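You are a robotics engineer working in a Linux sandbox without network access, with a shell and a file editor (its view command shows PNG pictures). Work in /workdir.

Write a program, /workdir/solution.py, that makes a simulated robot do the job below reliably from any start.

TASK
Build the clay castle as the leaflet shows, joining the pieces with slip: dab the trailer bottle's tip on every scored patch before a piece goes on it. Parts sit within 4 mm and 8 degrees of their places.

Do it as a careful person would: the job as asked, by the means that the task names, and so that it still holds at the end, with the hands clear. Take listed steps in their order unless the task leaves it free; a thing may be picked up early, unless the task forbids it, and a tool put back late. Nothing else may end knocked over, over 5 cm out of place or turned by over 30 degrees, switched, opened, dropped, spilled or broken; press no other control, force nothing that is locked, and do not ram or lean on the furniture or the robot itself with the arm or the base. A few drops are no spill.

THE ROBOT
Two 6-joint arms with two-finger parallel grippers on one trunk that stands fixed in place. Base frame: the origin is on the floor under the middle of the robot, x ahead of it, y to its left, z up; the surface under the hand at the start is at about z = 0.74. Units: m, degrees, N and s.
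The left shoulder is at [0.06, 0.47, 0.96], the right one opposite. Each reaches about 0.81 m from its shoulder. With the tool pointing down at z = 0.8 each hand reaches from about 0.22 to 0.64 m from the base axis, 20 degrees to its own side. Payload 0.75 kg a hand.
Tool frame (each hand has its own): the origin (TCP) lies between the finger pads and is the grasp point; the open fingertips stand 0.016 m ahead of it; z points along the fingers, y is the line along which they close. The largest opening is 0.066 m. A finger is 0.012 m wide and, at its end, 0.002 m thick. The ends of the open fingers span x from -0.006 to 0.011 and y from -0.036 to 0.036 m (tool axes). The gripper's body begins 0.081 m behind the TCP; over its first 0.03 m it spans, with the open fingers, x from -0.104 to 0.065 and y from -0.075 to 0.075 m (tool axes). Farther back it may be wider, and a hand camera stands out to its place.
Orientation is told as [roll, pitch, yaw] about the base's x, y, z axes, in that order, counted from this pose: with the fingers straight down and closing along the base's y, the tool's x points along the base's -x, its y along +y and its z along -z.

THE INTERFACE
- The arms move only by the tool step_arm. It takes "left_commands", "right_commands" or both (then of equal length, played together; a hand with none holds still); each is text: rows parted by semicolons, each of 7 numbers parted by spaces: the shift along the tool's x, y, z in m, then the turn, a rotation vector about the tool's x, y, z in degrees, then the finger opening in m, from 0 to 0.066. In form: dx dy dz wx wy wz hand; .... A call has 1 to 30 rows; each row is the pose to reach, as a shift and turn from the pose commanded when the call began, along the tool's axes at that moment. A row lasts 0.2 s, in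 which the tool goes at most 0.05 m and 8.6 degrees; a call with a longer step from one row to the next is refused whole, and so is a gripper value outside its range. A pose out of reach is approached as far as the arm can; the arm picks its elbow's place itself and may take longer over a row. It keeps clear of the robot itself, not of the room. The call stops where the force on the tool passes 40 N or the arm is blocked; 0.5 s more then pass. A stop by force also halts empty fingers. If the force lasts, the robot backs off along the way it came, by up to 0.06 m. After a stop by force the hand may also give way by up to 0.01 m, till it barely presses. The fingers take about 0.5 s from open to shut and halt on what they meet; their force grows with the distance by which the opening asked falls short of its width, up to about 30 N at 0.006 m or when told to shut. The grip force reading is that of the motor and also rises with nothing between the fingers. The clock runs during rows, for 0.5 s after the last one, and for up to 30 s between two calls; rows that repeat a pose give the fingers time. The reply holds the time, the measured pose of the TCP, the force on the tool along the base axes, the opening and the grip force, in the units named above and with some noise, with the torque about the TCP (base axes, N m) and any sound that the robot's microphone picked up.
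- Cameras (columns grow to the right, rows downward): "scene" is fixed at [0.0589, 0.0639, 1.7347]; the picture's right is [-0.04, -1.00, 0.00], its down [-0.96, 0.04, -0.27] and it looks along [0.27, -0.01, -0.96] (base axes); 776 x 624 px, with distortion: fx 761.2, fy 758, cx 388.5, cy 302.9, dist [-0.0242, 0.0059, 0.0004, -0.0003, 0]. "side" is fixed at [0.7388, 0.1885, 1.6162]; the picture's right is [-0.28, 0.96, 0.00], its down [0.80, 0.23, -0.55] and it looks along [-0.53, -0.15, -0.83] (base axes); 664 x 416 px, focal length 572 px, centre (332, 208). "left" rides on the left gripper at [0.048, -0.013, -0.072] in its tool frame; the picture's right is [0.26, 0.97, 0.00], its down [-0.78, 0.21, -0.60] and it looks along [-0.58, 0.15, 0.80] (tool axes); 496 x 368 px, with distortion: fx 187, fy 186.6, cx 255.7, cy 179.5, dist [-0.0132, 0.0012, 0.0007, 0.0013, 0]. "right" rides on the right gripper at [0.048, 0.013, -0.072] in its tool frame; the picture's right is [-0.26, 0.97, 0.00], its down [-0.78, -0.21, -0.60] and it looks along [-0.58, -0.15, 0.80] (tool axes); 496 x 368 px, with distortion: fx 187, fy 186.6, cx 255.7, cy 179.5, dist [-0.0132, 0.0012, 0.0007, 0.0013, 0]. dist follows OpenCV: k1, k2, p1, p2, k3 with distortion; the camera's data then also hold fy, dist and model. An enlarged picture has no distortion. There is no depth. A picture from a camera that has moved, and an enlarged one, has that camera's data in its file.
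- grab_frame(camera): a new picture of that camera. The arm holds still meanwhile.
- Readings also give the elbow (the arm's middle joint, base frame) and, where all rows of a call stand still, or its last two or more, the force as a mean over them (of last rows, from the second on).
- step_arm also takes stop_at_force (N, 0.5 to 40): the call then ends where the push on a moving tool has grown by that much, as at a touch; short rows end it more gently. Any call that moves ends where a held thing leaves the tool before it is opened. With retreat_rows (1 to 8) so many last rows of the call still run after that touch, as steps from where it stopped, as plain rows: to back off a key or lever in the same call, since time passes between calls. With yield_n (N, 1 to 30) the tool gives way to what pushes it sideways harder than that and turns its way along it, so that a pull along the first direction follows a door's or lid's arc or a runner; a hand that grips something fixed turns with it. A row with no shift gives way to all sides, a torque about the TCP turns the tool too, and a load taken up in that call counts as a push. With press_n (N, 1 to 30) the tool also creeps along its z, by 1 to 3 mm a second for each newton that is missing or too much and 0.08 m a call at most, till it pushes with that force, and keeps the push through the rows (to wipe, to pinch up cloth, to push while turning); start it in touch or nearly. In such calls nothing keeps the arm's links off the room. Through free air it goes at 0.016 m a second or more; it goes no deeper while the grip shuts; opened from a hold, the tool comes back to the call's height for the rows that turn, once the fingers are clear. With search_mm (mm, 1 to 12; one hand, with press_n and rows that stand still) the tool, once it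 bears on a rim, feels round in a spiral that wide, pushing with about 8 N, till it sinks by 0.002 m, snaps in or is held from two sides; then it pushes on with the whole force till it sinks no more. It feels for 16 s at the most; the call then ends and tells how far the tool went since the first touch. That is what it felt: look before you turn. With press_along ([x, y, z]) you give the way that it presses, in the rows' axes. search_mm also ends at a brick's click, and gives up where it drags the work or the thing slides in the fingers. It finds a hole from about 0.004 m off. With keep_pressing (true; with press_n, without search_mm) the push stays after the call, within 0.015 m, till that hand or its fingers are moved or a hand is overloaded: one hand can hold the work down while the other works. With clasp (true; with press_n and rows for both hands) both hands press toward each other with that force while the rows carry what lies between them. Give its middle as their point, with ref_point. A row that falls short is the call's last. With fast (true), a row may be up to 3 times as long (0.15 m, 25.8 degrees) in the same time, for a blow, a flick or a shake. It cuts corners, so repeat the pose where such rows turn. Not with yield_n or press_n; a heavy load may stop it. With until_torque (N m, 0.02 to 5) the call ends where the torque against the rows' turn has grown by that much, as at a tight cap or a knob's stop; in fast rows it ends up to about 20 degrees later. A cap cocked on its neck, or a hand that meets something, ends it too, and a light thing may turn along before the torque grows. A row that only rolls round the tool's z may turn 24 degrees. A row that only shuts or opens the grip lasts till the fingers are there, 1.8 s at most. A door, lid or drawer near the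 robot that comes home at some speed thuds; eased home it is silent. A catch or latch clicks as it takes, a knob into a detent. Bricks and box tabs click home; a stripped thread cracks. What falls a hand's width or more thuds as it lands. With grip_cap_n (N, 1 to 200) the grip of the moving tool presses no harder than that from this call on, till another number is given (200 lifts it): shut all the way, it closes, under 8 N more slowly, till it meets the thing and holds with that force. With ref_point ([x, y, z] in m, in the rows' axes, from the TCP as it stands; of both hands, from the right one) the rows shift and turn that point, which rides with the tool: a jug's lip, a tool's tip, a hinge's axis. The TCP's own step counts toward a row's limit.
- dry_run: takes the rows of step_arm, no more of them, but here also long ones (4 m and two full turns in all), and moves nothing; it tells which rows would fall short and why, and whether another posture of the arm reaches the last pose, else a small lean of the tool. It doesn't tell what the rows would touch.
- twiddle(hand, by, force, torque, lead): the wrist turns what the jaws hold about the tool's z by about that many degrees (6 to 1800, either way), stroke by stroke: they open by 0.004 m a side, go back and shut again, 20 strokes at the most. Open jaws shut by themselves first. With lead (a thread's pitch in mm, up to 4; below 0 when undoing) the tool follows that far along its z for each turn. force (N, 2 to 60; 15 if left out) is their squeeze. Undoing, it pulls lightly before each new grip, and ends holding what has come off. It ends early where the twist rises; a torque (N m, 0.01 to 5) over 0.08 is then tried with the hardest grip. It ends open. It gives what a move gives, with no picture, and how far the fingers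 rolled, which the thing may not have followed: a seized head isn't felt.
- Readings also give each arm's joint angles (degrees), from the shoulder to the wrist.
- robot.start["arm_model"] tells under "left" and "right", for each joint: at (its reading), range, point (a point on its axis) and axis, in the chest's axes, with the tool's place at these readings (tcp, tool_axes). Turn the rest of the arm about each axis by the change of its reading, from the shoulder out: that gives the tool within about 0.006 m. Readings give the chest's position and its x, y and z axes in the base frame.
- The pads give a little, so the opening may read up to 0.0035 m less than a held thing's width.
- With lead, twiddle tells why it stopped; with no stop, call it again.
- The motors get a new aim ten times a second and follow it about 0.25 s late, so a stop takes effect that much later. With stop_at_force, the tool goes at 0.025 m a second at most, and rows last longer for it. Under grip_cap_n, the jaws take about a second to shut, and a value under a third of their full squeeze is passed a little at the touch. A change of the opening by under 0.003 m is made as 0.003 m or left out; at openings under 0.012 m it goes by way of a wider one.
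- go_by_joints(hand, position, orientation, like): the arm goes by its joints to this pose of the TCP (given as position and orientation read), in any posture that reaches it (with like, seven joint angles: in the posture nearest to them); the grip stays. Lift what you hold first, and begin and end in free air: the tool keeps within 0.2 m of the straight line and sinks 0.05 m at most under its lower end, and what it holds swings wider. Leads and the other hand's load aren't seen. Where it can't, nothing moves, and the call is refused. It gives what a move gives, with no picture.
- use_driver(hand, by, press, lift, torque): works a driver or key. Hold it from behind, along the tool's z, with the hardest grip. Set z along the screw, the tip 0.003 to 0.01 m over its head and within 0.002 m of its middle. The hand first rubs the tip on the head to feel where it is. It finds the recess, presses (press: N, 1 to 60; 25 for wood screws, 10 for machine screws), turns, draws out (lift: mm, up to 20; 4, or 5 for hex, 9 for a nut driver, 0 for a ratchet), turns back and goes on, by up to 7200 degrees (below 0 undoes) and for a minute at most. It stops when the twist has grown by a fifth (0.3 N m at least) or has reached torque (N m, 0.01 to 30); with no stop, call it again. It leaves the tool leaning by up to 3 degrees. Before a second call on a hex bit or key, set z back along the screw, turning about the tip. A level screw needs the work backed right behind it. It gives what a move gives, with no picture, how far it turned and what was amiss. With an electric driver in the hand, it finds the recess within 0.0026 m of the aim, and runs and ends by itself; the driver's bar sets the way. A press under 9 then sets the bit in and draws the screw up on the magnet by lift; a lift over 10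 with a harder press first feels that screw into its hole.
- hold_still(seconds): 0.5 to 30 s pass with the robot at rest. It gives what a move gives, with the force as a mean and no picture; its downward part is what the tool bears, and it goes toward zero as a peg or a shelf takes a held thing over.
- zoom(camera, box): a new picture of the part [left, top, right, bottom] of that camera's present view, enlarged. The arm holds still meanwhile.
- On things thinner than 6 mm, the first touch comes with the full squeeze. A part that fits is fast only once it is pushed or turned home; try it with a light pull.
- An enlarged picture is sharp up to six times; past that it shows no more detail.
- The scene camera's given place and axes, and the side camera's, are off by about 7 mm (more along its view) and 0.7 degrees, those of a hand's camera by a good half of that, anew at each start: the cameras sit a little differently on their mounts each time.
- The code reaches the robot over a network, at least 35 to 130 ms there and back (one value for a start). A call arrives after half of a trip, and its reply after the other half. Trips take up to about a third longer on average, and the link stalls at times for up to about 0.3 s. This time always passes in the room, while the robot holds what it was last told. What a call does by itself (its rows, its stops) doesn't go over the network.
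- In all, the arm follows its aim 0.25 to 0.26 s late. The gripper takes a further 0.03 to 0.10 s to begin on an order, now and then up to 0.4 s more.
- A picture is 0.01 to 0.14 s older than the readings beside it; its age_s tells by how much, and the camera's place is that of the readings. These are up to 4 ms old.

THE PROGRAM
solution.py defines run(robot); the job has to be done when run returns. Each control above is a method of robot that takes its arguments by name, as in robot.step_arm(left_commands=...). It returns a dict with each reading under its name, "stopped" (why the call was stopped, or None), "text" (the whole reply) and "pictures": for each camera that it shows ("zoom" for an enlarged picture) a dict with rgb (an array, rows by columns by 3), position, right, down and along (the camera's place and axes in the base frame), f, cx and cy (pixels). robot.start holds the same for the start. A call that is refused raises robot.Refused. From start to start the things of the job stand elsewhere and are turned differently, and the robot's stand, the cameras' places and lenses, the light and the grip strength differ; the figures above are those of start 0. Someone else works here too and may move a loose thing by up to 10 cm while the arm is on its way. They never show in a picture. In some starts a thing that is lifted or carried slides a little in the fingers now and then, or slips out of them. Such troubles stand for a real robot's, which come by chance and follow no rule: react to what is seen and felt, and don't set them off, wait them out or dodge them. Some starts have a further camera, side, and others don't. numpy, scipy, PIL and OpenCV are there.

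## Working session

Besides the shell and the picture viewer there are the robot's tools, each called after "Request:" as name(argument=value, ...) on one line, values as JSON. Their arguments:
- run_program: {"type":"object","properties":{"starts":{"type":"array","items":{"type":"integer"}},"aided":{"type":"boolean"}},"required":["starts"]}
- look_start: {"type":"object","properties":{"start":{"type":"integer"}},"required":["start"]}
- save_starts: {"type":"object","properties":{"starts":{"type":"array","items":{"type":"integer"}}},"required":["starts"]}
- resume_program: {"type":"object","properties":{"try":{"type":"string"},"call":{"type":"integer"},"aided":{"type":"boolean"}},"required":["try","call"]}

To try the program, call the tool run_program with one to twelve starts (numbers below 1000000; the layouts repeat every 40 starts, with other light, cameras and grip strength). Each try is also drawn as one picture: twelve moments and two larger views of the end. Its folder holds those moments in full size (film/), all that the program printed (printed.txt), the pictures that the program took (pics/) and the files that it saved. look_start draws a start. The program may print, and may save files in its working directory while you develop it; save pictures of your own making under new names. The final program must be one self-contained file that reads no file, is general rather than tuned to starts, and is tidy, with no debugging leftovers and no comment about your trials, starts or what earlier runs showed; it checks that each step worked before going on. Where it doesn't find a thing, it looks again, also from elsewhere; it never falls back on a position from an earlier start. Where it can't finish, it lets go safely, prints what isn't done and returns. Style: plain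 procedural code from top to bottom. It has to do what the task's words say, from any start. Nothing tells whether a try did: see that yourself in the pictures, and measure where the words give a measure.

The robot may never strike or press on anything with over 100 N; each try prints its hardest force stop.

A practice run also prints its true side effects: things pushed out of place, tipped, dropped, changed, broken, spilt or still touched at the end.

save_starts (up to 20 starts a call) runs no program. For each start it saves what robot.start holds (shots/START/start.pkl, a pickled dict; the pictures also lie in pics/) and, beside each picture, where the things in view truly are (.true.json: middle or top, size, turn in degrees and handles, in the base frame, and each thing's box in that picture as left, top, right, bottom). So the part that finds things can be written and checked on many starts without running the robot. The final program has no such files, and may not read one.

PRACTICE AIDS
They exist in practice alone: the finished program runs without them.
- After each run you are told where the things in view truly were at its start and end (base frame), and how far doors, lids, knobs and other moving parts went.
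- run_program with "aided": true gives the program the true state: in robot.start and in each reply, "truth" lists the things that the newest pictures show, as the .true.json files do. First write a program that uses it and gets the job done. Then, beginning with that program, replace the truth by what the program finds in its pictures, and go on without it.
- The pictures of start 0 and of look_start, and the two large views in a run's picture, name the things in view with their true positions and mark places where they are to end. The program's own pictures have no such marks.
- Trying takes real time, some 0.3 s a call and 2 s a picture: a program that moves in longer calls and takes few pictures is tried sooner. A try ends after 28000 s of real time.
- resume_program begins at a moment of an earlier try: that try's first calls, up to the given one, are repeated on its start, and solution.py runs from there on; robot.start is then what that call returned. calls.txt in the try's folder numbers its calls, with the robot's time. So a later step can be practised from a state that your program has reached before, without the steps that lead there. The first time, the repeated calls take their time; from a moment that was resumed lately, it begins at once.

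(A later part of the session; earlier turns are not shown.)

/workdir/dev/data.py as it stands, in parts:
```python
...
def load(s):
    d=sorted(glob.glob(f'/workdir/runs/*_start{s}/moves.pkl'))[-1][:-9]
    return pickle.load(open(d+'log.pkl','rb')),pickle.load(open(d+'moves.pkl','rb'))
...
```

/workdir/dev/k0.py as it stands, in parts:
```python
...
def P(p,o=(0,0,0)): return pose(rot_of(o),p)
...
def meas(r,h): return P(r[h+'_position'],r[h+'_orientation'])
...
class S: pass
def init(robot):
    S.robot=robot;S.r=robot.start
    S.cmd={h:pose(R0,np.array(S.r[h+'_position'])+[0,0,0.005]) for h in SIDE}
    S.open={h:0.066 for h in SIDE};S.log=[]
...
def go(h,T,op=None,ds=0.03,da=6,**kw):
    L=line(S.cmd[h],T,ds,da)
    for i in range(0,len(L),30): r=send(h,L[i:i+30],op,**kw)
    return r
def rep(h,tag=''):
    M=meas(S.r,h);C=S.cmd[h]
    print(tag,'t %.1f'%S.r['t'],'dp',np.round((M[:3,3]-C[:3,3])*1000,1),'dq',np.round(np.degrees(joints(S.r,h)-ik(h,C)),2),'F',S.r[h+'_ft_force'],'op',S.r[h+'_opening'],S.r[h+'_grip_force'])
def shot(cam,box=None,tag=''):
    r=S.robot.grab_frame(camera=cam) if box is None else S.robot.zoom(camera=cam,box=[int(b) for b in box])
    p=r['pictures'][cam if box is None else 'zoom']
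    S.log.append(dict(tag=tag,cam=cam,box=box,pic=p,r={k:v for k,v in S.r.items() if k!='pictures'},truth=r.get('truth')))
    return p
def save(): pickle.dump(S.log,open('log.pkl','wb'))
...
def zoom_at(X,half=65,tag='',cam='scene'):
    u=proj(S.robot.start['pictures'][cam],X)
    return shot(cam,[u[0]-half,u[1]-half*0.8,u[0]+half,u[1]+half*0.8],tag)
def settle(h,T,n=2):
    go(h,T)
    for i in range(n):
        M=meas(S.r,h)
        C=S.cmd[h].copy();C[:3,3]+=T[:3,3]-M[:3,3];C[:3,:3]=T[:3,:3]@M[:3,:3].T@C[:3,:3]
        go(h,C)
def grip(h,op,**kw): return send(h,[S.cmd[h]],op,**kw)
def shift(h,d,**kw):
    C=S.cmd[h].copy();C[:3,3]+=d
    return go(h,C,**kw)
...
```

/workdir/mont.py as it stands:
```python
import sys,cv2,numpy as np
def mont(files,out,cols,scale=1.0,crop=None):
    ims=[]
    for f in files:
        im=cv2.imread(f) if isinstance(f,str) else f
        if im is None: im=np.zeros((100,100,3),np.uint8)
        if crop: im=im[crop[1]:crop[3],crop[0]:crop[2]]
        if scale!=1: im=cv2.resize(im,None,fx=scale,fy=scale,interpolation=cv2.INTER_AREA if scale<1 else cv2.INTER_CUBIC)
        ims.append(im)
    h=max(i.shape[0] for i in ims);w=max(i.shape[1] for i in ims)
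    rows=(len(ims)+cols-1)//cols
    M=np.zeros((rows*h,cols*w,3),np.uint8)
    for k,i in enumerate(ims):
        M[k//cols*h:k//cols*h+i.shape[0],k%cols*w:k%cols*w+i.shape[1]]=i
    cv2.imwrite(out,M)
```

```bash
cd /workdir; cat dev/p1_shapes.py; cat dev/p2_vision.py; cat dev/dbg.py; cat dev/data.py
```

```text
"""Build the clay castle: find the pieces, dab slip on every scored patch, set each piece on it.

Every thing is a known solid whose edges are fitted to the pictures. The scene camera lays out
the table; the hand cameras correct the soft arms and guide each grip, dab and placing.
"""
import itertools
from types import SimpleNamespace as Record

import cv2
import numpy as np
from scipy.spatial import ConvexHull
from scipy.spatial.transform import Rotation

cv2.setNumThreads(1)
RNG = np.random.default_rng(0)
DEG = np.pi / 180
MM = 0.001
UP = np.array([0.0, 0.0, 1.0])
TABLE_Z = 0.739
BOARD_Z = 0.748


class Trouble(Exception):
    """A step did not work as planned."""


# ---------------------------------------------------------------- poses

def pose(rotation=None, place=(0, 0, 0)):
    T = np.eye(4)
    if rotation is not None:
        T[:3, :3] = rotation
    T[:3, 3] = place
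    return T


def inverse(T):
    return pose(T[:3, :3].T, -T[:3, :3].T @ T[:3, 3])


def apply(T, points):
    return np.asarray(points) @ T[:3, :3].T + T[:3, 3]


def shifted(T, shift):
    return pose(T[:3, :3], T[:3, 3] + shift)


def rot_x(a):
    return np.array([[1, 0, 0], [0, np.cos(a), -np.sin(a)], [0, np.sin(a), np.cos(a)]])


def rot_y(a):
    return np.array([[np.cos(a), 0, np.sin(a)], [0, 1, 0], [-np.sin(a), 0, np.cos(a)]])


def rot_z(a):
    return np.array([[np.cos(a), -np.sin(a), 0], [np.sin(a), np.cos(a), 0], [0, 0, 1]])


def rot_about(vector):
    return cv2.Rodrigues(np.asarray(vector, float))[0]


def rot_vector(R):
    return Rotation.from_matrix(R).as_rotvec()


def rot_between(a, b):
    """The smallest turn that takes direction a to direction b."""
    axis = np.cross(a, b)
    return rot_about(axis / max(np.linalg.norm(axis), 1e-12) * np.arctan2(np.linalg.norm(axis), a @ b))


def twisted(T, twist, pivot):
    """T shifted by twist[:3] and turned by twist[3:] about the pivot."""
    R = rot_about(twist[3:])
    return pose(R @ T[:3, :3], R @ (T[:3, 3] - pivot) + pivot + twist[:3])


def twist_between(A, B):
    return np.r_[B[:3, 3] - A[:3, 3], rot_vector(B[:3, :3] @ A[:3, :3].T)]


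def spread(shift_mm, turn_deg, axes=np.eye(3)):
    """Standard deviations of a twist along and about the given axes, as a 6 x 6 factor."""
    A = np.zeros((6, 6))
    A[:3, :3] = axes * (np.asarray(shift_mm) * MM)
    A[3:, 3:] = axes * (np.asarray(turn_deg) * DEG)
    return A


def tilt_of(T):
    return np.arccos(np.clip(T[2, 2], -1, 1))


# ---------------------------------------------------------------- solids (sizes in mm, origin under the middle)

def convex(points_mm):
    """A convex part: its corners, face planes, and edges with the two faces that meet there."""
    V = np.asarray(points_mm, float) * MM
    hull = ConvexHull(V)
    equations = hull.equations
    ends, faces = [], []
    for i, (triangle, neighbours) in enumerate(zip(hull.simplices, hull.neighbors)):
        for k, j in enumerate(neighbours):
            if j > i and equations[i, :3] @ equations[j, :3] < 0.9999:
                ends.append(V[np.delete(triangle, k)])
                faces.append(equations[[i, j]])
    faces = np.array(faces)
    planes = equations[np.unique(np.round(equations, 4) + 0.0, axis=0, return_index=True)[1]]
    middle = (V.min(0) + V.max(0)) / 2
    return Record(corners=V, planes=planes, ends=np.array(ends), faces=faces, middle=middle,
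                  sharp=(faces[:, 0, :3] * faces[:, 1, :3]).sum(1) < 0.8,
                  radius=np.linalg.norm(V - middle, axis=1).max())


def block(xs, ys, zs):
    return convex(list(itertools.product(xs, ys, zs)))


def lathed(profile, sides=24):
    angles = np.arange(sides) * 2 * np.pi / sides
    return convex([(r * np.cos(a), r * np.sin(a), z) for r, z in profile for a in angles])


def arch(x, half, foot, top):
    """The outline (x, z) of a round-topped opening."""
    bow = [(x + half * np.cos(a), top - half + half * np.sin(a)) for a in np.linspace(0, np.pi, 7)]
    return np.array([(x + half, foot)] + bow + [(x - half, foot)])


def solid(parts, openings=(), scored=(), turns=0):
    """openings pierce a wall; scored lists patches as (x, y, z, half x, half y); turns is the
    number of like positions in a full turn, 0 for a round thing."""
    ends, faces, sharp = [p.ends for p in parts], [p.faces for p in parts], [p.sharp for p in parts]
    for outline, side in itertools.product(openings, (-1, 1)):
        line = np.c_[outline[:, 0], np.full(len(outline), 5 * side), outline[:, 1]] * MM
        ends.append(np.stack([line, np.roll(line, 1, 0)], 1))
        faces.append(np.tile([0, side, 0, -5 * MM], (len(line), 2, 1)))
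        sharp.append(np.ones(len(line), bool))
    corners = np.vstack([p.corners for p in parts])
    middle = (corners.min(0) + corners.max(0)) / 2
    return Record(parts=parts, ends=np.vstack(ends), faces=np.vstack(faces), sharp=np.concatenate(sharp),
                  corners=corners, middle=middle, radius=np.linalg.norm(corners - middle, axis=1).max(),
                  height=corners[:, 2].max(), openings=openings, turns=turns,
                  scored=np.array(scored, float).reshape(-1, 5) * MM)


def floor_plate():
    outline = [(sx * (79 + 16 * np.cos(a)), sy * (24 + 16 * np.sin(a)))
               for sx in (-1, 1) for sy in (-1, 1) for a in np.linspace(0, np.pi / 2, 5)]
    return convex([(x, y, z) for x, y in outline for z in (0, 10)])


SHAPES = {
    "floor": solid([floor_plate(), block((-15, 15), (-53, -39), (0, 6))], turns=1,
                   scored=[(0, 22, 10, 41, 4), (-37, 0, 10, 4, 14), (37, 0, 10, 4, 14), (-27.7, -22, 10, 13.5, 4),
                           (27.7, -22, 10, 13.5, 4), (-68.3, 0, 10, 12, 12), (68.3, 0, 10, 12, 12)]),
    "window wall": solid([block((-42, 42), (-5, 5), (0, 55))], [arch(-17, 6, 22, 41), arch(17, 6, 22, 41)],
                         [(0, 0, 55, 39, 3.5)], 2),
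    "gate wall": solid([block((-42, 42), (-5, 5), (0, 55))], [arch(0, 12, 0, 36)], [(0, 0, 55, 39, 3.5)], 2),
    "short wall": solid([block((-16, 16), (-5, 5), (0, 55))], [arch(0, 4, 21, 42)], turns=2),
    "roof": solid([block((-44, 44), (-29, 29), (0, 9))]
                  + [block((32 * sx, 44 * sx), (17 * sy, 29 * sy), (9, 19)) for sx in (-1, 1) for sy in (-1, 1)],
                  scored=[(0, 0, 9, 12, 12)], turns=2),
    "turret": solid([block((-15, 15), (-15, 15), (0, 28))], scored=[(0, 0, 28, 12, 12)], turns=4),
    "spire": solid([convex([(r * sx, r * sy, z) for r, z in ((18, 0), (18, 7), (0.5, 34))
                            for sx in (-1, 1) for sy in (-1, 1)])], turns=4),
    "tower": solid([lathed([(18, 0), (18, 70)])], scored=[(0, 0, 70, 11, 11)]),
    "cone": solid([lathed([(22, 0), (22, 7), (1.5, 41)])]),
    "bottle": solid([lathed([(15, 56), (19, 61), (19, 134), (16, 138)]), lathed([(11, 44), (11, 56)], 16),
                     lathed([(1, 0), (5, 44)], 12)]),
    "stand": solid([lathed([(32, 0), (25, 76)])]),
    "board": solid([block((-330, 330), (-117.5, 117.5), (0, 9))], turns=2),
}


def body(kind, T):
    return Record(kind=kind, shape=SHAPES[kind], T=T)


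def middle_of(thing):
    return apply(thing.T, thing.shape.middle)


# ---------------------------------------------------------------- pictures

def make_view(rgb, T, f, cx, cy):
    """An undistorted picture with its camera (T: right, down, along, place)."""
    return Record(rgb=rgb, T=T, f=f, centre=np.array([cx, cy]), size=np.array(rgb.shape[1::-1]),
                  channels=None, maps={})


def view_of(picture):
    rgb = picture["rgb"]
    f, cx, cy = picture["f"], picture["cx"], picture["cy"]
    if picture.get("dist") is not None:
        lens = np.array([[f, 0, cx], [0, picture.get("fy", f), cy], [0, 0, 1]])
        ideal = np.array([[f, 0, cx], [0, f, cy], [0, 0, 1]])
        grid = cv2.initUndistortRectifyMap(lens, np.asarray(picture["dist"], float), None, ideal,
                                           rgb.shape[1::-1], cv2.CV_32FC1)
        rgb = cv2.remap(rgb, *grid, cv2.INTER_CUBIC, borderMode=cv2.BORDER_REPLICATE)
    axes = Rotation.from_matrix(np.c_[picture["right"], picture["down"], picture["along"]]).as_matrix()
    return make_view(rgb, pose(axes, picture["position"]), f, cx - 0.5, cy - 0.5)


def project(view, points):
    local = (np.asarray(points) - view.T[:3, 3]) @ view.T[:3, :3]
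    return view.f * local[..., :2] / np.maximum(local[..., 2:], 1e-3) + view.centre


def onto_level(view, pixels, z):
    """Where the rays through these pixels meet the level z."""
    flat = (np.asarray(pixels, float) - view.centre) / view.f
    rays = np.concatenate([flat, np.ones_like(flat[..., :1])], -1) @ view.T[:3, :3].T
    return view.T[:3, 3] + rays * ((z - view.T[2, 3]) / rays[..., 2:])


def cropped(view, point, radius, pixel):
    """The part of a view within radius of a point, resampled to pixels of that size there."""
    depth = (point - view.T[:3, 3]) @ view.T[:3, 2]
    scale = depth / pixel / view.f
    half = int(radius / pixel)
    offset = half - scale * project(view, point)
    reach = int(half / scale) + 4
    x0, y0 = np.clip(project(view, point).astype(int) - reach, 0, view.size - 1)
    part = view.rgb[y0:y0 + 2 * reach, x0:x0 + 2 * reach]
    if scale < 0.8:
        part = cv2.GaussianBlur(part, (0, 0), 0.35 / scale)
    warp = np.c_[np.eye(2) * scale, offset + scale * np.array([x0, y0])]
    rgb = cv2.warpAffine(part, warp, (2 * half, 2 * half), borderMode=cv2.BORDER_REPLICATE)
    return make_view(rgb, view.T, view.f * scale, *(view.centre * scale + offset))


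def channels(view):
    """Brightness (thin dark score lines closed over) and two colour ratios, all logarithmic."""
    if view.channels is None:
        light = np.log(view.rgb.astype(np.float32) + 10)
        red, green, blue = light.transpose(2, 0, 1)
        bright = cv2.morphologyEx((red + green + blue) / 3, cv2.MORPH_CLOSE, np.ones((3, 3), np.uint8))
        view.channels = np.dstack([cv2.GaussianBlur(bright, (0, 0), 0.6),
                                   cv2.GaussianBlur(3.0 * (green - red), (0, 0), 0.9),
                                   cv2.GaussianBlur(1.5 * (blue - green), (0, 0), 0.9)])
    return view.channels


def edge_maps(view, blur):
    """For eight directions of the normal, how surely an edge passes near each pixel (0 to 1)."""
    if 0 not in view.maps:
        gx = cv2.Sobel(channels(view), -1, 1, 0, scale=1 / 8)
        gy = cv2.Sobel(channels(view), -1, 0, 1, scale=1 / 8)
        a, b, total = (cv2.GaussianBlur(m.sum(2), (0, 0), 0.8) for m in (gx * gx - gy * gy, 2 * gx * gy,
                                                                       gx * gx + gy * gy))
        noise = 0.03 ** 2 + cv2.GaussianBlur(total, (0, 0), 3.0)
        view.maps[0] = [np.maximum(a * np.float32(np.cos(t)) + b * np.float32(np.sin(t)) - 0.5 * total, 0)
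                        * 2 / (total + 0.6 * noise) for t in np.arange(8) * np.pi / 4]
    if blur not in view.maps:
        disc = cv2.getStructuringElement(cv2.MORPH_ELLIPSE, (2 * int(blur / 2) + 1,) * 2)
        maps = np.array([cv2.GaussianBlur(cv2.dilate(m, disc), (0, 0), blur / 2) for m in view.maps[0]])
        maps[:, [0, -1]] = maps[:, :, [0, -1]] = 0.1
        view.maps[blur] = maps
    return view.maps[blur]


def look_up(maps, layer, x, y):
    height, width = maps.shape[1:]
    x = np.clip(x + 0.5, 0, width - 1).astype(np.int32)
    y = np.clip(y + 0.5, 0, height - 1).astype(np.int32)
    return maps.ravel()[(layer * height + y) * width + x]


# ---------------------------------------------------------------- fitting solids to pictures

def hidden(eye, points, things, margin=-0.3 * MM):
    """Which points lie behind or in these things, grown by the margin."""
    result = np.zeros(len(points), bool)
    for thing in things:
        back = inverse(thing.T)
        start, local = apply(back, eye), apply(back, points)
        rays = local - start
        lengths = (rays * rays).sum(1)
        for part in thing.shape.parts:
            along = np.clip(rays @ (part.middle - start) / lengths, 0, 1)
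            miss = start + along[:, None] * rays - part.middle
            near = np.flatnonzero((miss * miss).sum(1) < (part.radius + abs(margin)) ** 2)
            if len(near):
                at_eye = part.planes[:, :3] @ start + part.planes[:, 3] - margin
                slope = rays[near] @ part.planes[:, :3].T + 1e-12
                cut = -at_eye / slope
                enter = np.where(slope < 0, cut, 0).max(1)
                leave = np.where(slope > 0, cut, 1).min(1)
                result[near[np.maximum(enter, 0) < np.minimum(leave, 1)]] = True
    return result


def edge_points(view, thing, step, others=(), screens=()):
    """Points about step pixels apart on the thing's visible edges, with the edges' normals in the picture."""
    shape, eye = thing.shape, view.T[:3, 3]
    facing = shape.faces @ np.r_[apply(inverse(thing.T), eye), 1] > 0
    ends = apply(thing.T, shape.ends[(facing[:, 0] != facing[:, 1]) | (facing[:, 0] & shape.sharp)])
    depth = np.maximum((ends.mean(1) - eye) @ view.T[:3, 2], 0.04)
    sight = ends.mean(1) - eye
    across = np.cross(ends[:, 1] - ends[:, 0], sight / np.linalg.norm(sight, axis=1)[:, None])
    run = np.r_[0, np.cumsum(np.minimum(np.linalg.norm(across, axis=1) * view.f / depth, 2000))]
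    marks = np.arange(step / 2, run[-1], step)
    edge = np.searchsorted(run, marks) - 1
    tangents = ends[edge, 1] - ends[edge, 0]
    points = ends[edge, 0] + tangents * ((marks - run[edge]) / np.diff(run)[edge])[:, None]
    pixels = project(view, points)
    keep = ((pixels > 4) & (pixels < view.size - 5)).all(1) & ((points - eye) @ view.T[:3, 2] > 0.02)
    keep[keep] = ~hidden(eye, points[keep], [thing] + [t for t in others if t is not thing])
    keep[keep] = ~hidden(eye, points[keep], screens, 1.2 * MM)
    points, pixels = points[keep], pixels[keep]
    way = project(view, points + 1e-3 * tangents[keep]) - pixels
    normals = way[:, ::-1] * [1, -1] / np.maximum(np.linalg.norm(way, axis=1), 1e-12)[:, None]
    return points, pixels, normals


def direction_layer(normals):
    return np.round(np.arctan2(normals[:, 1], normals[:, 0]) * 8 / np.pi).astype(np.int32) % 8


def pixel_flow(view, points, pivot):
    """How the points' pixels move with a twist about the pivot (n x 2 x 6)."""
    local = (points - view.T[:3, 3]) @ view.T[:3, :3]
    rows = view.T[:3, :2].T - (local[:, :2] / local[:, 2:])[:, :, None] * view.T[:3, 2]
    rows *= (view.f / local[:, 2])[:, None, None]
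    return np.concatenate([rows, np.cross((points - pivot)[:, None], rows)], 2)


def search(view, pixels, normals, flow):
    """Random search for the deviation (in standard deviations) that puts most points on edges."""
    flow = flow.astype(np.float32)
    layer = direction_layer(normals)
    gains, axes = np.linalg.eigh(np.einsum("nik,nil->kl", flow, flow) / len(flow))
    gains = np.sqrt(np.maximum(gains, 1e-9))
    cells = np.prod(np.maximum(gains / 1.2, 1))
    trials = RNG.standard_normal((int(np.clip(60 * cells, 300, 5000)), flow.shape[2])) * 1.3
    trials[0] = 0
    for blur, jitter in ((4, 3.0), (4, 1.5), (2, 0.9), (2, 0.5), (1, 0)):
        if blur > 2 and gains.max() < 1.5:
            continue
        z = trials.astype(np.float32)
        score = look_up(edge_maps(view, blur), layer, pixels[:, 0] + z @ flow[:, 0].T,
                        pixels[:, 1] + z @ flow[:, 1].T).mean(1) - 0.004 * (z * z).sum(1)
        best = trials[np.argsort(-score)[:25]]
        steps = RNG.standard_normal((400, len(gains))) * np.minimum(jitter / gains, 0.6) @ axes.T
        trials = np.vstack([best, np.repeat(best, 16, 0) + steps])
    return best[0]


def nearest_edges(view, pixels, normals, reach):
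    """For each point the offset along its normal to the likeliest edge, and how clear that edge is."""
    offsets = np.arange(-reach - 1.5, reach + 1.6, 0.5, dtype=np.float32)
    line = (pixels[:, None] + offsets[:, None] * normals[:, None]).astype(np.float32)
    side = (normals[:, None, ::-1] * [1.3, -1.3]).astype(np.float32)
    profile = sum(cv2.remap(channels(view), line + k * side, None, cv2.INTER_LINEAR,
                            borderMode=cv2.BORDER_REPLICATE) for k in (-1, 0, 1)) / 3
    slope = np.linalg.norm(profile[:, 2:] - profile[:, :-2], axis=2)
    left, mid, right = slope[:, :-2], slope[:, 1:-1], slope[:, 2:]
    clear = mid ** 2 / (mid ** 2 + 0.035 ** 2) * ((mid >= left) & (mid > right))
    liking = clear * np.sqrt(mid / (slope.max(1, keepdims=True) + 1e-6))
    pick = np.arange(len(pixels)), (liking * np.exp(-0.5 * (offsets[2:-2] / (0.7 * reach)) ** 2)).argmax(1)
    bend = np.minimum(left[pick] - 2 * mid[pick] + right[pick], -1e-6)
    return offsets[2:-2][pick[1]] + np.clip(0.25 * (left[pick] - right[pick]) / bend, -0.3, 0.3), clear[pick]


def freedom(things, factor, pivot=None):
    """Things that may be off together by a twist with this spread; things=None stands for the camera."""
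    return Record(things=things, factor=factor, z=np.zeros(factor.shape[1]),
                  pivot=middle_of(things[0]) if pivot is None else pivot, covariance=None)


def fit(view, things, freedoms, screens=(), others=(), step=4.0, wide=True):
    """Move the camera and things within their freedoms till the things' edges lie on the picture's.

    screens and others only hide. Each thing gets seen (number of visible edge points) and
    match (the share of them that lie on an edge); each freedom gets its remaining covariance."""
    solids = list(things) + list(others)
    origins = [[t.T for t in ([view] if f.things is None else f.things)] for f in freedoms]
    spans = np.cumsum([0] + [len(f.z) for f in freedoms])

    def place():
        for f, origin in zip(freedoms, origins):
            for thing, T in zip([view] if f.things is None else f.things, origin):
                thing.T = twisted(T, f.factor @ f.z, f.pivot)

    def gather(chosen):
        found = [edge_points(view, t, step, solids, screens) for t in chosen]
        owner = np.concatenate([np.full(len(p[0]), i) for i, p in enumerate(found)])
        return owner, *(np.vstack(a) for a in zip(*found))

    def flow_of(f, chosen, owner, points):
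        moved = [f.things is None or any(t is m for m in f.things) for t in chosen]
        sign = -1.0 if f.things is None else 1.0
        return sign * np.array(moved)[owner, None, None] * (pixel_flow(view, points, f.pivot) @ f.factor)

    for f in freedoms if wide else ():
        chosen = things if f.things is None else f.things
        owner, points, pixels, normals = gather(chosen)
        if len(points) >= 12:
            some = RNG.permutation(len(points))[:300]
            f.z = search(view, pixels[some], normals[some], flow_of(f, chosen, owner[some], points[some]))
            place()
    information = np.eye(spans[-1])
    for reach in (3.0, 2.5, 2.0, 1.5):
        owner, points, pixels, normals = gather(things)
        counts = np.bincount(owner, minlength=len(things))
        on_edge = np.zeros(len(points))
        if len(points) < 8:
            break
        offset, clear = nearest_edges(view, pixels, normals, reach)
        J = np.einsum("ni,nik->nk", normals, np.concatenate([flow_of(f, things, owner, points) for f in freedoms], 2))
        z, change = np.concatenate([f.z for f in freedoms]), np.zeros(spans[-1])
        trust = clear / 0.7 ** 2 / np.sqrt(1 + counts[owner] / 30)
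        for _ in range(4):
            weight = trust / (1 + ((offset - J @ change) / (0.4 * reach)) ** 2) ** 2
            information = np.eye(len(z)) + J.T @ (J * weight[:, None])
            change = np.linalg.solve(information, J.T @ (weight * offset) - z)
        for f, a, b in zip(freedoms, spans, spans[1:]):
            f.z = (z + change)[a:b]
        place()
        on_edge = (np.abs(offset - J @ change) < 1.0) * np.minimum(clear / 0.6, 1)
    covariance = np.linalg.inv(information)
    for f, a, b in zip(freedoms, spans, spans[1:]):
        f.covariance = f.factor @ covariance[a:b, a:b] @ f.factor.T
    for i, thing in enumerate(things):
        thing.seen, thing.match = counts[i], on_edge[owner == i].sum() / max(counts[i], 1)
    return on_edge.mean() if len(on_edge) else 0.0
import sys,os,glob,pickle,json,time
sys.path.insert(0,'/workdir');sys.path.insert(0,'/workdir/dev')
for _f in sorted(glob.glob('/workdir/dev/p[0-9]_*.py')): exec(compile(open(_f).read(),_f,'exec'))
from mont import mont
from data import load
np.set_printoptions(precision=3,suppress=True,linewidth=200)
NAMES={'castle floor':'floor','gate wall':'gate wall','window wall':'window wall','short wall':'short wall','round tower':'tower','cone roof':'cone','battlement roof':'roof','square turret':'turret','pyramid spire':'spire','slip trailer bottle':'bottle','trailer stand':'stand','clay pieces board':'board'}
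def truth_bodies(ts,all=False):
    out={}
    for t in ts:
        if t['name'] in NAMES and (all or t['tilt']<3):
            k=NAMES[t['name']];R=rot_z(t['yaw']*DEG);b=body(k,pose(R,np.array(t['centre'])-R@SHAPES[k].middle));b.tilt=t['tilt'];b.c=np.array(t['centre'])
            if t['tilt']<3: b.T[2,3]=t['foot_top_z'][0]
            out[(k,tuple(np.round(t['centre'],2)))]=b
    return list(out.values())
def draw(view,things,k=2,screens=(),step=3,box=None,gamma=0.8,color=(0,0,255)):
    im=cv2.resize((255*(view.rgb[...,::-1]/255.)**gamma).astype(np.uint8),None,fx=k,fy=k,interpolation=cv2.INTER_CUBIC)
    for t in things:
        for u in edge_points(view,t,step,things,screens)[1]:
            cv2.circle(im,tuple(np.round(((u+.5)*k-.5)*4).astype(int)),3,color,-1,cv2.LINE_AA,2)
    if box: im=im[int(box[1]*k):int(box[3]*k),int(box[0]*k):int(box[2]*k)]
    return im
import pickle,glob,numpy as np,cv2
def load(s):
    d=sorted(glob.glob(f'/workdir/runs/*_start{s}/moves.pkl'))[-1][:-9]
    return pickle.load(open(d+'log.pkl','rb')),pickle.load(open(d+'moves.pkl','rb'))
def stitch(log,k=3.0):
    raw=log[0]['pic'];H,W=raw['rgb'].shape[:2]
    out=dict(raw);out['f']=out['fy']=raw['f']*k;out['cx']=raw['cx']*k;out['cy']=raw['cy']*k;out['dist']=np.zeros(5)
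    im=np.zeros((int(H*k),int(W*k),3),np.uint8)
    for e in log:
        if e['tag']!='tile': continue
        p=e['pic'];s=out['f']/p['f']
        M=np.array([[s,0,out['cx']-s*p['cx']],[0,s,out['cy']-s*p['cy']]])
        cv2.warpAffine(p['rgb'],M,im.shape[1::-1],im,cv2.INTER_LINEAR,cv2.BORDER_TRANSPARENT)
    out['rgb']=im
    return out
```

```bash
cd /workdir; cat dev/k0.py; cat dev/e4.py
```

```text
import numpy as np, cv2, pickle, time
from scipy.spatial.transform import Rotation as Rot
np.set_printoptions(precision=4,suppress=True,linewidth=200)
R0=np.diag([-1.,1,-1])
SIDE={'left':-1.0,'right':1.0}
def pose(R=None,p=(0,0,0)):
    T=np.eye(4)
    if R is not None: T[:3,:3]=R
    T[:3,3]=p
    return T
def inv(T): return pose(T[:3,:3].T,-T[:3,:3].T@T[:3,3])
def rx(a): c,s=np.cos(a),np.sin(a); return np.array([[1,0,0],[0,c,-s],[0,s,c]])
def ry(a): c,s=np.cos(a),np.sin(a); return np.array([[c,0,s],[0,1,0],[-s,0,c]])
def rz(a): c,s=np.cos(a),np.sin(a); return np.array([[c,-s,0],[s,c,0],[0,0,1]])
def rot_of(o): return Rot.from_euler('xyz',o,degrees=True).as_matrix()@R0
def P(p,o=(0,0,0)): return pose(rot_of(o),p)
def shoulder(h): return np.array([0.06,-0.47*SIDE[h],0.96])
def fk(h,q):
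    s=SIDE[h]
    A=rz(s*q[0]);B=A@ry(q[1]);C=B@ry(q[2]);R=C@rz(s*q[3])@ry(q[4])@rz(s*q[5])
    return pose(R,shoulder(h)+B@[0.0596,0,0.3]+C@[0,0,0.3]+R@[0,0,0.1997])
def ik(h,T):
    s=SIDE[h];w=T[:3,3]-T[:3,2]*0.1997-shoulder(h)
    a=np.arctan2(w[1],w[0]);r=np.hypot(w[0],w[1]);D=np.hypot(r,w[2])
    l1=np.hypot(0.0596,0.3);o=np.arctan2(0.0596,0.3)
    c=(D*D-l1*l1-0.09)/(2*l1*0.3)
    if abs(c)>1: return None
    e=np.arccos(c)
    q2=np.arctan2(r,w[2])-np.arctan2(0.3*np.sin(e),l1+0.3*np.cos(e))-o
    q3=e+o
    M=(rz(a)@ry(q2+q3)).T@T[:3,:3]
    return np.array([s*a,q2,q3,s*np.arctan2(M[1,2],M[0,2]),np.arccos(M[2,2]),s*np.arctan2(M[2,1],-M[2,0])])
def meas(r,h): return P(r[h+'_position'],r[h+'_orientation'])
def joints(r,h): return np.radians(np.delete(np.array(r[h+'_joint angles'],float),2))
class S: pass
def init(robot):
    S.robot=robot;S.r=robot.start
    S.cmd={h:pose(R0,np.array(S.r[h+'_position'])+[0,0,0.005]) for h in SIDE}
    S.open={h:0.066 for h in SIDE};S.log=[]
def send(h,Ts,op=None,**kw):
    if op is not None: S.open[h]=op
    I=inv(S.cmd[h]);rows=[]
    for T in Ts:
        D=I@T
        rows.append(' '.join('%.5f'%v for v in [*D[:3,3],*Rot.from_matrix(D[:3,:3]).as_rotvec(degrees=True),S.open[h]]))
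    S.r=S.robot.step_arm(**{h+'_commands':';'.join(rows)},**kw)
    S.cmd[h]=Ts[-1].copy()
    if S.r['stopped']:
        print('STOP',S.r['stopped']); S.cmd[h]=meas(S.r,h)
    return S.r
def line(A,B,ds=0.03,da=6):
    w=Rot.from_matrix(A[:3,:3].T@B[:3,:3]).as_rotvec()
    n=int(max(1,np.ceil(np.linalg.norm(B[:3,3]-A[:3,3])/ds),np.ceil(np.degrees(np.linalg.norm(w))/da)))
    return [pose(A[:3,:3]@Rot.from_rotvec(w*k/n).as_matrix(),A[:3,3]+(B[:3,3]-A[:3,3])*k/n) for k in range(1,n+1)]
def go(h,T,op=None,ds=0.03,da=6,**kw):
    L=line(S.cmd[h],T,ds,da)
    for i in range(0,len(L),30): r=send(h,L[i:i+30],op,**kw)
    return r
def rep(h,tag=''):
    M=meas(S.r,h);C=S.cmd[h]
    print(tag,'t %.1f'%S.r['t'],'dp',np.round((M[:3,3]-C[:3,3])*1000,1),'dq',np.round(np.degrees(joints(S.r,h)-ik(h,C)),2),'F',S.r[h+'_ft_force'],'op',S.r[h+'_opening'],S.r[h+'_grip_force'])
def shot(cam,box=None,tag=''):
    r=S.robot.grab_frame(camera=cam) if box is None else S.robot.zoom(camera=cam,box=[int(b) for b in box])
    p=r['pictures'][cam if box is None else 'zoom']
    S.log.append(dict(tag=tag,cam=cam,box=box,pic=p,r={k:v for k,v in S.r.items() if k!='pictures'},truth=r.get('truth')))
    return p
def save(): pickle.dump(S.log,open('log.pkl','wb'))
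def proj(p,X):
    d=np.asarray(X,float)-p['position'];z=d@p['along']
    return np.stack([p['cx']+p['f']*(d@p['right'])/z,p['cy']+p['f']*(d@p['down'])/z],-1)
def zoom_at(X,half=65,tag='',cam='scene'):
    u=proj(S.robot.start['pictures'][cam],X)
    return shot(cam,[u[0]-half,u[1]-half*0.8,u[0]+half,u[1]+half*0.8],tag)
def settle(h,T,n=2):
    go(h,T)
    for i in range(n):
        M=meas(S.r,h)
        C=S.cmd[h].copy();C[:3,3]+=T[:3,3]-M[:3,3];C[:3,:3]=T[:3,:3]@M[:3,:3].T@C[:3,:3]
        go(h,C)
def grip(h,op,**kw): return send(h,[S.cmd[h]],op,**kw)
def shift(h,d,**kw):
    C=S.cmd[h].copy();C[:3,3]+=d
    return go(h,C,**kw)
def goj(h,q,op=None):
    q0=ik(h,S.cmd[h]);n=int(np.ceil(np.abs(q-q0).max()/np.radians(3.5)))+1
    L=[fk(h,q0+(q-q0)*k/n) for k in range(1,n+1)]
    for i in range(0,n,30): r=send(h,L[i:i+30],op)
    return r
def both(L,R):
    rows={}
    n=max(len(line(S.cmd['left'],L,0.045,8)),len(line(S.cmd['right'],R,0.045,8)))
    for h,B in (('left',L),('right',R)):
        A=S.cmd[h];w=Rot.from_matrix(A[:3,:3].T@B[:3,:3]).as_rotvec(degrees=True);d=A[:3,:3].T@(B[:3,3]-A[:3,3])
        rows[h+'_commands']=';'.join(' '.join('%.5f'%v for v in [*(d*k/n),*(w*k/n),S.open[h]]) for k in range(1,n+1))
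        S.cmd[h]=B.copy()
    S.r=S.robot.step_arm(**rows)
    if S.r['stopped']: print(S.r['stopped'])
    S.moves.append({h:(S.cmd[h].copy(),meas(S.r,h),joints(S.r,h),S.r[h+'_ft_force']) for h in SIDE})
def mosaic():
    p=S.robot.start['pictures']['scene'];H,W=p['rgb'].shape[:2]
    g=np.array([(x,y,0.76) for x in np.arange(0.18,0.671,0.01) for y in np.arange(-0.52,0.44,0.01) if not (x>0.6 and y<-0.02) and not (x>0.5 and y>0.36)])
    u=proj(p,g);u=u[(u[:,0]>0)&(u[:,0]<W)&(u[:,1]>0)&(u[:,1]<H)]
    x0,x1=u[:,0].min(),u[:,0].max();n=int(np.ceil((x1-x0)/250));out=0
    for i in range(n):
        a,b=x0+(x1-x0)*i/n,x0+(x1-x0)*(i+1)/n
        v=u[(u[:,0]>=a)&(u[:,0]<=b),1];m=int(np.ceil((v.max()-v.min())/200))
        for j in range(m):
            cy=np.clip(v.min()+(v.max()-v.min())*(j+.5)/m,104,H-104);cx=np.clip((a+b)/2,129,W-129)
            shot('scene',[cx-129,cy-104,cx+129,cy+104],'tile')
def run(robot):
    init(robot);t0=time.time();S.moves=[]
    both(P([0.30,0.60,1.0]),P([0.30,-0.60,1.0]))
    shot('scene',tag='raw');mosaic()
    T=[t for e in S.log for t in e['truth'] if t['name']=='castle floor'][0]
    fx,fy=T['centre'][:2];rng=np.random.default_rng(int(fx*1e3))
    for h in SIDE:
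        park={'left':P([0.30,0.60,1.0]),'right':P([0.30,-0.60,1.0])}
        k=0
        while k<5:
            o=[rng.uniform(-5,30)*SIDE[h],rng.uniform(-30,5),rng.uniform(-30,100)*SIDE[h]]
            R=Rot.from_euler('xy',o[:2],degrees=True).as_matrix()@rz(np.radians(o[2]))@R0
            X=pose(R,[fx-rng.uniform(0.03,0.12),fy-SIDE[h]*rng.uniform(0.0,0.2),rng.uniform(0.92,0.94)])
            q=ik(h,X)
            if q is None or q[2]<0.6 or q[4]<0.5 or q[4]>2 or abs(q[5])>2.9: continue
            if k==0:
                X1=X.copy();X1[2,3]=1.0;both(**{'L':X1 if h=='left' else park['left'],'R':X1 if h=='right' else park['right']})
            k+=1
            park[h]=X;both(park['left'],park['right']);shot(h,tag='cal')
            if k==1:
                shot(h,[160,90,360,238],'fingopen');grip(h,0.0);shot(h,[160,90,360,238],'fingshut');grip(h,0.066)
            if k in (2,4):
                for sg in (1,-1,1):
                    park[h]=fk(h,q+sg*np.radians([0.7,1.2,-1.2,0.8,0.8,0.8]));both(park['left'],park['right'])
                    if k==2: shot(h,tag='rev')
        X[2,3]=1.0;park[h]=X;both(park['left'],park['right'])
        both(P([0.30,0.60,1.0]),P([0.30,-0.60,1.0]))
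    save();pickle.dump(S.moves,open('moves.pkl','wb'))
```

View /workdir/start0/pics/000_scene.png

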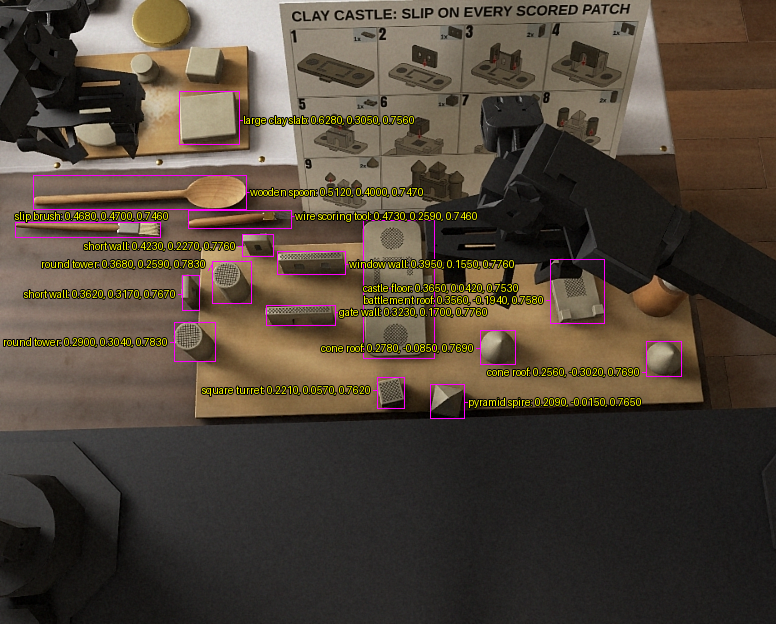

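```bash
cd /workdir; python3 -c "
import json
T=json.load(open('truth_all.json'))
print(type(T), list(T.keys())[:3] if isinstance(T,dict) else len(T))
for t in T['0']: print({k:v for k,v in t.items() if k not in ('box',)})
"; cat runs/008_start3/printed.txt | head -30; ls runs/008_start3
```

```text
<class 'dict'> ['0', '1', '2']
{'name': 'castle floor', 'centre': [0.365, 0.042, 0.753], 'size': [0.19, 0.093, 0.01], 'yaw': 0.0, 'tilt': 0, 'foot_top_z': [0.748, 0.758]}
{'name': 'gate wall', 'centre': [0.323, 0.17, 0.776], 'size': [0.084, 0.01, 0.055], 'yaw': -90.0, 'tilt': 0, 'foot_top_z': [0.748, 0.803]}
{'name': 'window wall', 'centre': [0.395, 0.155, 0.776], 'size': [0.084, 0.01, 0.055], 'yaw': -90.0, 'tilt': 0, 'foot_top_z': [0.748, 0.803]}
{'name': 'short wall', 'centre': [0.362, 0.317, 0.767], 'size': [0.032, 0.01, 0.055], 'yaw': 2.0, 'tilt': 0, 'foot_top_z': [0.739, 0.794]}
{'name': 'round tower', 'centre': [0.368, 0.259, 0.783], 'size': [0.036, 0.036, 0.07], 'yaw': -143.0, 'tilt': 0, 'foot_top_z': [0.748, 0.818]}
{'name': 'cone roof', 'centre': [0.278, -0.085, 0.769], 'size': [0.044, 0.044, 0.041], 'yaw': -125.0, 'tilt': 0, 'foot_top_z': [0.748, 0.789]}
{'name': 'short wall', 'centre': [0.423, 0.227, 0.776], 'size': [0.032, 0.01, 0.055], 'yaw': 91.0, 'tilt': 0, 'foot_top_z': [0.748, 0.803]}
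{'name': 'round tower', 'centre': [0.29, 0.304, 0.783], 'size': [0.036, 0.036, 0.07], 'yaw': 139.0, 'tilt': 0, 'foot_top_z': [0.748, 0.818]}
{'name': 'cone roof', 'centre': [0.256, -0.302, 0.769], 'size': [0.044, 0.044, 0.041], 'yaw': 139.0, 'tilt': 0, 'foot_top_z': [0.748, 0.789]}
{'name': 'battlement roof', 'centre': [0.356, -0.194, 0.758], 'size': [0.088, 0.058, 0.019], 'yaw': 7.0, 'tilt': 0, 'foot_top_z': [0.748, 0.767]}
{'name': 'square turret', 'centre': [0.221, 0.057, 0.762], 'size': [0.03, 0.03, 0.028], 'yaw': -169.0, 'tilt': 0, 'foot_top_z': [0.748, 0.776]}
{'name': 'pyramid spire', 'centre': [0.209, -0.015, 0.765], 'size': [0.036, 0.036, 0.034], 'yaw': -13.0, 'tilt': 0, 'foot_top_z': [0.748, 0.782]}
{'name': 'wooden spoon', 'centre': [0.512, 0.4, 0.747], 'size': [0.299, 0.048, 0.016], 'yaw': -89.0, 'tilt': 0, 'foot_top_z': [0.739, 0.755], 'handles': [[0.511, 0.459, 0.746]]}
{'name': 'slip brush', 'centre': [0.468, 0.47, 0.746], 'size': [0.2, 0.018, 0.012], 'yaw': -93.0, 'tilt': 2, 'foot_top_z': [0.737, 0.755]}
{'name': 'wire scoring tool', 'centre': [0.473, 0.259, 0.746], 'size': [0.142, 0.014, 0.012], 'yaw': -86.0, 'tilt': 9, 'foot_top_z': [0.738, 0.753]}
{'name': 'large clay slab', 'centre': [0.628, 0.305, 0.756], 'size': [0.08, 0.07, 0.014], 'yaw': -85.0, 'tilt': 0, 'foot_top_z': [0.749, 0.763]}
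 t 247.1 dp [  1.2   0.1 -18.1] dq [-0.22  2.02  0.88  0.54 -2.71 -0.15] F [3.7, -0.9, -2.6] op 0.0367 23.2
grip t 258.9 dp [  5.2  -4.7 -24.6] dq [-0.2   2.76 -0.28 -1.42 -1.34  0.41] F [2.6, 4.6, -0.2] op 0.0351 23.9
[('round tower', [0.32, -0.016, 0.784], -97.0, 2), ('round tower', [0.342, 0.087, 0.783], 176.0, 0)]
lift t 260.3 dp [  2.7  -7.1 -30.6] dq [-0.2   2.26  1.99 -1.16 -2.2   0.1 ] F [1.0, 0.5, -4.2] op 0.0351 24.3
 [110.0, -230.0]
chest position: [-0.0001, -0.0, 0.9601]
chest axes: [[1.0, 0.0, 0.0], [0.0, 1.0, 0.0], [0.0, 0.0, 1.0]]
[('round tower', [0.318, -0.018, 0.858], -97.0, 1), ('round tower', [0.342, 0.087, 0.783], 176.0, 0)]
[('castle floor', [0.476, -0.177, 0.753], -90.0, 0), ('round tower', [0.477, -0.249, 0.809], -97.0, 3), ('round tower', [0.342, 0.087, 0.783], 176.0, 0)]
[('castle floor', [0.476, -0.177, 0.753], -90.0, 0), ('round tower', [0.482, -0.247, 0.804], -97.0, 3), ('round tower', [0.342, 0.087, 0.783], 176.0, 0)]
down t 269.5 dp [ -0.7  -2.8 -18.3] dq [-0.05  1.86  0.6  -0.42 -1.68 -0.06] F [3.5, 1.3, -2.7] op 0.0351 24.0
down t 270.3 dp [  0.6  -2.2 -14.3] dq [-0.05  1.48  0.42 -0.43 -1.62 -0.06] F [0.7, 0.0, -0.8] op 0.0351 24.2
down t 271.2 dp [  2.2  -1.3 -10.3] dq [-0.05  1.1   0.25 -0.43 -1.47 -0.05] F [-1.1, -0.9, 0.2] op 0.0351 23.9
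down t 272.0 dp [ 3.6 -0.6 -6.6] dq [-0.05  0.71  0.09 -0.43 -1.52 -0.04] F [0.7, -0.4, 0.9] op 0.0351 23.6
down t 272.8 dp [ 4.1 -0.3 -6.6] dq [-0.05  0.82 -0.05 -0.44 -1.48 -0.04] F [-0.6, -2.0, 0.8] op 0.0351 24.6
down t 273.6 dp [ 4.6 -0.  -6.3] dq [-0.15  0.82 -0.19 -0.44 -1.45 -0.03] F [-0.3, 0.4, 0.4] op 0.0351 24.3
down t 274.4 dp [ 4.6  0.1 -4.3] dq [-0.15  0.62 -0.22 -0.45 -1.21 -0.02] F [-1.6, -1.4, 4.7] op 0.0351 24.0
[('castle floor', [0.476, -0.177, 0.753], -90.0, 0), ('round tower', [0.489, -0.243, 0.794], -97.0, 3), ('round tower', [0.342, 0.087, 0.783], 176.0, 0)]
[('castle floor', [0.476, -0.177, 0.753], -90.0, 0), ('round tower', [0.488, -0.241, 0.793], -97.0, 0), ('round tower', [0.342, 0.087, 0.783], 176.0, 0)]
pull t 282.1 dp [ -3.1  -3.7 -24.5] dq [-0.05  2.45  0.75 -0.42 -1.72 -0.08] F [1.4, 0.3, -5.3] op 0.0348 24.2
[('castle floor', [0.476, -0.179, 0.753], -90.0, 0), ('round tower', [0.482, -0.247, 0.812], -97.0, 2), ('round tower', [0.342, 0.087, 0.783], 176.0, 0)]
calls.txt
film
film.png
log.pkl
pics
printed.txt
solution.py
```

```bash
cd /workdir; cat dev/e2.py; echo -----; cat dev/e3.py; echo ----; sed -n 1,70p runs/006_start3/calls.txt | cut -c1-110 | awk 'NR%3==0'
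```

```text
def run(robot):
    init(robot);t0=time.time()
    h='right'
    go('left',P([0.3,0.5,1.05]))
    settle(h,P([0.45,-0.18,0.88]),1);shot(h,tag='floor')
    settle(h,P([0.38,-0.36,0.85]),1);shot(h,tag='spire');shot(h,[190,60,330,170],'spirez')
    settle(h,P([0.38,-0.40,0.96]),0)
    settle(h,P([0.451,-0.462,0.95]),1);shot(h,tag='over bottle')
    settle(h,P([0.451,-0.462,0.875]),1);shot(h,tag='at bottle');rep(h)
    grip(h,0.0);rep(h,'gripped');shot(h,tag='gripped')
    shift(h,[0,0,0.12]);rep(h,'lifted');shot(h,tag='lifted')
    zoom_at([0.451,-0.462,0.86],90,'bottle')
    zoom_at([0.451,-0.462,0.90],70,'bottle',cam='side')
    settle(h,P([0.482,-0.246,0.99]),0)
    settle(h,P([0.482,-0.246,0.895]),1);rep(h,'hover');shot(h,tag='hover')
    zoom_at([0.482,-0.246,0.78],70,'hover')
    zoom_at([0.482,-0.246,0.78],60,'hover',cam='side')
    for k in range(8):
        shift(h,[0,0,-0.005]);rep(h,'down');print(S.r['text'][-200:] if 'sound' in S.r['text'] else '',S.r[h+'_position'])
    shot(h,tag='down')
    zoom_at([0.482,-0.246,0.78],60,'down',cam='side')
    shift(h,[0,0,0.06]);shift(h,[0,-0.1,0.05])
    zoom_at([0.482,-0.21,0.76],70,'after')
    for k in range(4):
        for j in range(1+k): robot.hold_still(seconds=20)
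        zoom_at([0.482,-0.21,0.76],70,'after')
        print('real',time.time()-t0)
    save()
-----
def tr(names):
    r=S.robot.grab_frame(camera='side')
    print([(t['name'],t['centre'],t['yaw'],t['tilt']) for t in r['truth'] if any(n in t['name'] for n in names)])
def run(robot):
    init(robot);t0=time.time()
    h='right';S.open[h]=0
    S.cmd[h]=meas(S.r,h);S.cmd[h][2,3]+=0.012
    settle(h,P([0.446,-0.462,0.99]),1)
    settle(h,P([0.446,-0.462,0.94]),1);shot(h)
    settle(h,P([0.446,-0.462,0.878]),1);rep(h)
    grip(h,0.066);shift(h,[0,0,0.1])
    go(h,P([0.32,-0.008,0.92]));settle(h,P([0.32,-0.008,0.86]),1);shot(h)
    settle(h,P([0.32,-0.008,0.805]),1);shot(h)
    for k in range(3):
        grip(h,0);rep(h,'grip');tr(['tower']);r=shift(h,[0,0,0.08]);rep(h,'lift');print(r['text'][-120:]);shot(h);tr(['tower'])
        if S.r[h+'_opening']>0.03: break
        grip(h,0.066);settle(h,P([0.32,-0.012,0.86]),1);settle(h,P([0.32,-0.012,0.80]),1)
    settle(h,P([0.482,-0.246,0.87]),0)
    settle(h,P([0.482,-0.246,0.825]),2);shot(h);tr(['tower','floor'])
    T=[t for t in S.robot.grab_frame(camera='side')['truth'] if 'tower' in t['name'] and t['centre'][1]<-0.15][0]
    M=meas(S.r,h);M[0,3]+=0.482-T['centre'][0];M[1,3]+=-0.246-T['centre'][1]
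    settle(h,M,2);tr(['tower','floor'])
    for k in range(7):
        shift(h,[0,0,-0.004]);rep(h,'down')
    tr(['tower','floor']);shot(h)
    grip(h,0.066);robot.hold_still(seconds=3);tr(['tower','floor']);shot(h)
    grip(h,0);shift(h,[0,0,0.035]);rep(h,'pull');tr(['tower','floor']);shot(h)
    save()
----
3 6.7 s step_arm
6 9.7 s step_arm
9 11.3 s step_arm
12 13.7 s grab_frame
15 15.8 s grab_frame
18 18.9 s step_arm
21 19.3 s zoom
24 23.8 s step_arm
27 24.2 s zoom
30 26.7 s step_arm
33 29.1 s step_arm
36 30.9 s grab_frame
39 33.7 s step_arm
42 54.5 s zoom
45 95.9 s zoom
48 157.8 s hold_still
51 199.1 s hold_still
54 240.5 s zoom
```

```bash
cd /workdir; cat > dev/e6.py <<'EOF'
def tr(names,show=True):
    r=S.robot.grab_frame(camera='side')
    L=[t for t in r['truth'] if any(n in t['name'] for n in names)]
    if show: print('t %.0f'%r['t'],[(t['name'],t['centre'],t['yaw'],t['tilt']) for t in L])
    return L
def run(robot):
    init(robot);t0=time.time()
    h='right';S.open[h]=0
    S.cmd[h]=meas(S.r,h);S.cmd[h][2,3]+=0.012
    settle(h,P([0.474,-0.246,0.93]),1)
    settle(h,P([0.474,-0.246,0.89]),2);tr(['bottle'])
    for k in range(5): shift(h,[0,0,-0.006]);rep(h,'dab')
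    shift(h,[0,0,0.06]);shift(h,[0,-0.1,0.06]);zoom_at([0.476,-0.245,0.76],50,'after')
    settle(h,P([0.446,-0.462,0.99]),1)
    settle(h,P([0.446,-0.462,0.94]),1)
    settle(h,P([0.446,-0.462,0.878]),1);rep(h)
    grip(h,0.066);shift(h,[0,0,0.1])
    go(h,P([0.32,-0.008,0.92]));settle(h,P([0.32,-0.008,0.86]),1)
    settle(h,P([0.32,-0.008,0.805]),1)
    for k in range(3):
        grip(h,0);rep(h,'grip');r=shift(h,[0,0,0.08]);rep(h,'lift')
        if S.r[h+'_opening']>0.03: break
        grip(h,0.066);settle(h,P([0.32,-0.012,0.86]),1);settle(h,P([0.32,-0.012,0.80]),1)
    settle(h,P([0.474,-0.246,0.87]),0)
    settle(h,P([0.474,-0.246,0.83]),2)
    F=tr(['floor'])[0]['centre'];goal=np.array([F[0]+0.0065,F[1]-0.0683,0.793])
    for k in range(14):
        T=[t for t in tr(['tower']) if t['centre'][1]<-0.15][0]
        d=goal-T['centre'];d[2]=max(d[2],-0.004)
        if abs(d).max()<0.0016: break
        if abs(d[:2]).max()>0.003 and T['centre'][2]<0.799: d[2]=0.002
        shift(h,d*0.9)
    for k in range(6):
        shift(h,[0,0,-0.004]);rep(h,'down');print(S.r['text'][-100:] if 'sound' in S.r['text'] else '')
    tr(['tower','floor']);robot.hold_still(seconds=3)
    shift(h,[0,0,0.012])
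    grip(h,0.066);robot.hold_still(seconds=3);tr(['tower','floor'])
    for w in (1,30):
        robot.hold_still(seconds=w)
        grip(h,0);tr(['tower','floor']);shift(h,[0,0,0.035]);rep(h,'pull');tr(['tower','floor']);shot(h)
        shift(h,[0,0,-0.035]);grip(h,0.066);tr(['tower','floor'])
    save()
EOF
cat dev/k0.py dev/e6.py > solution.py
```

```text
(no output)
```

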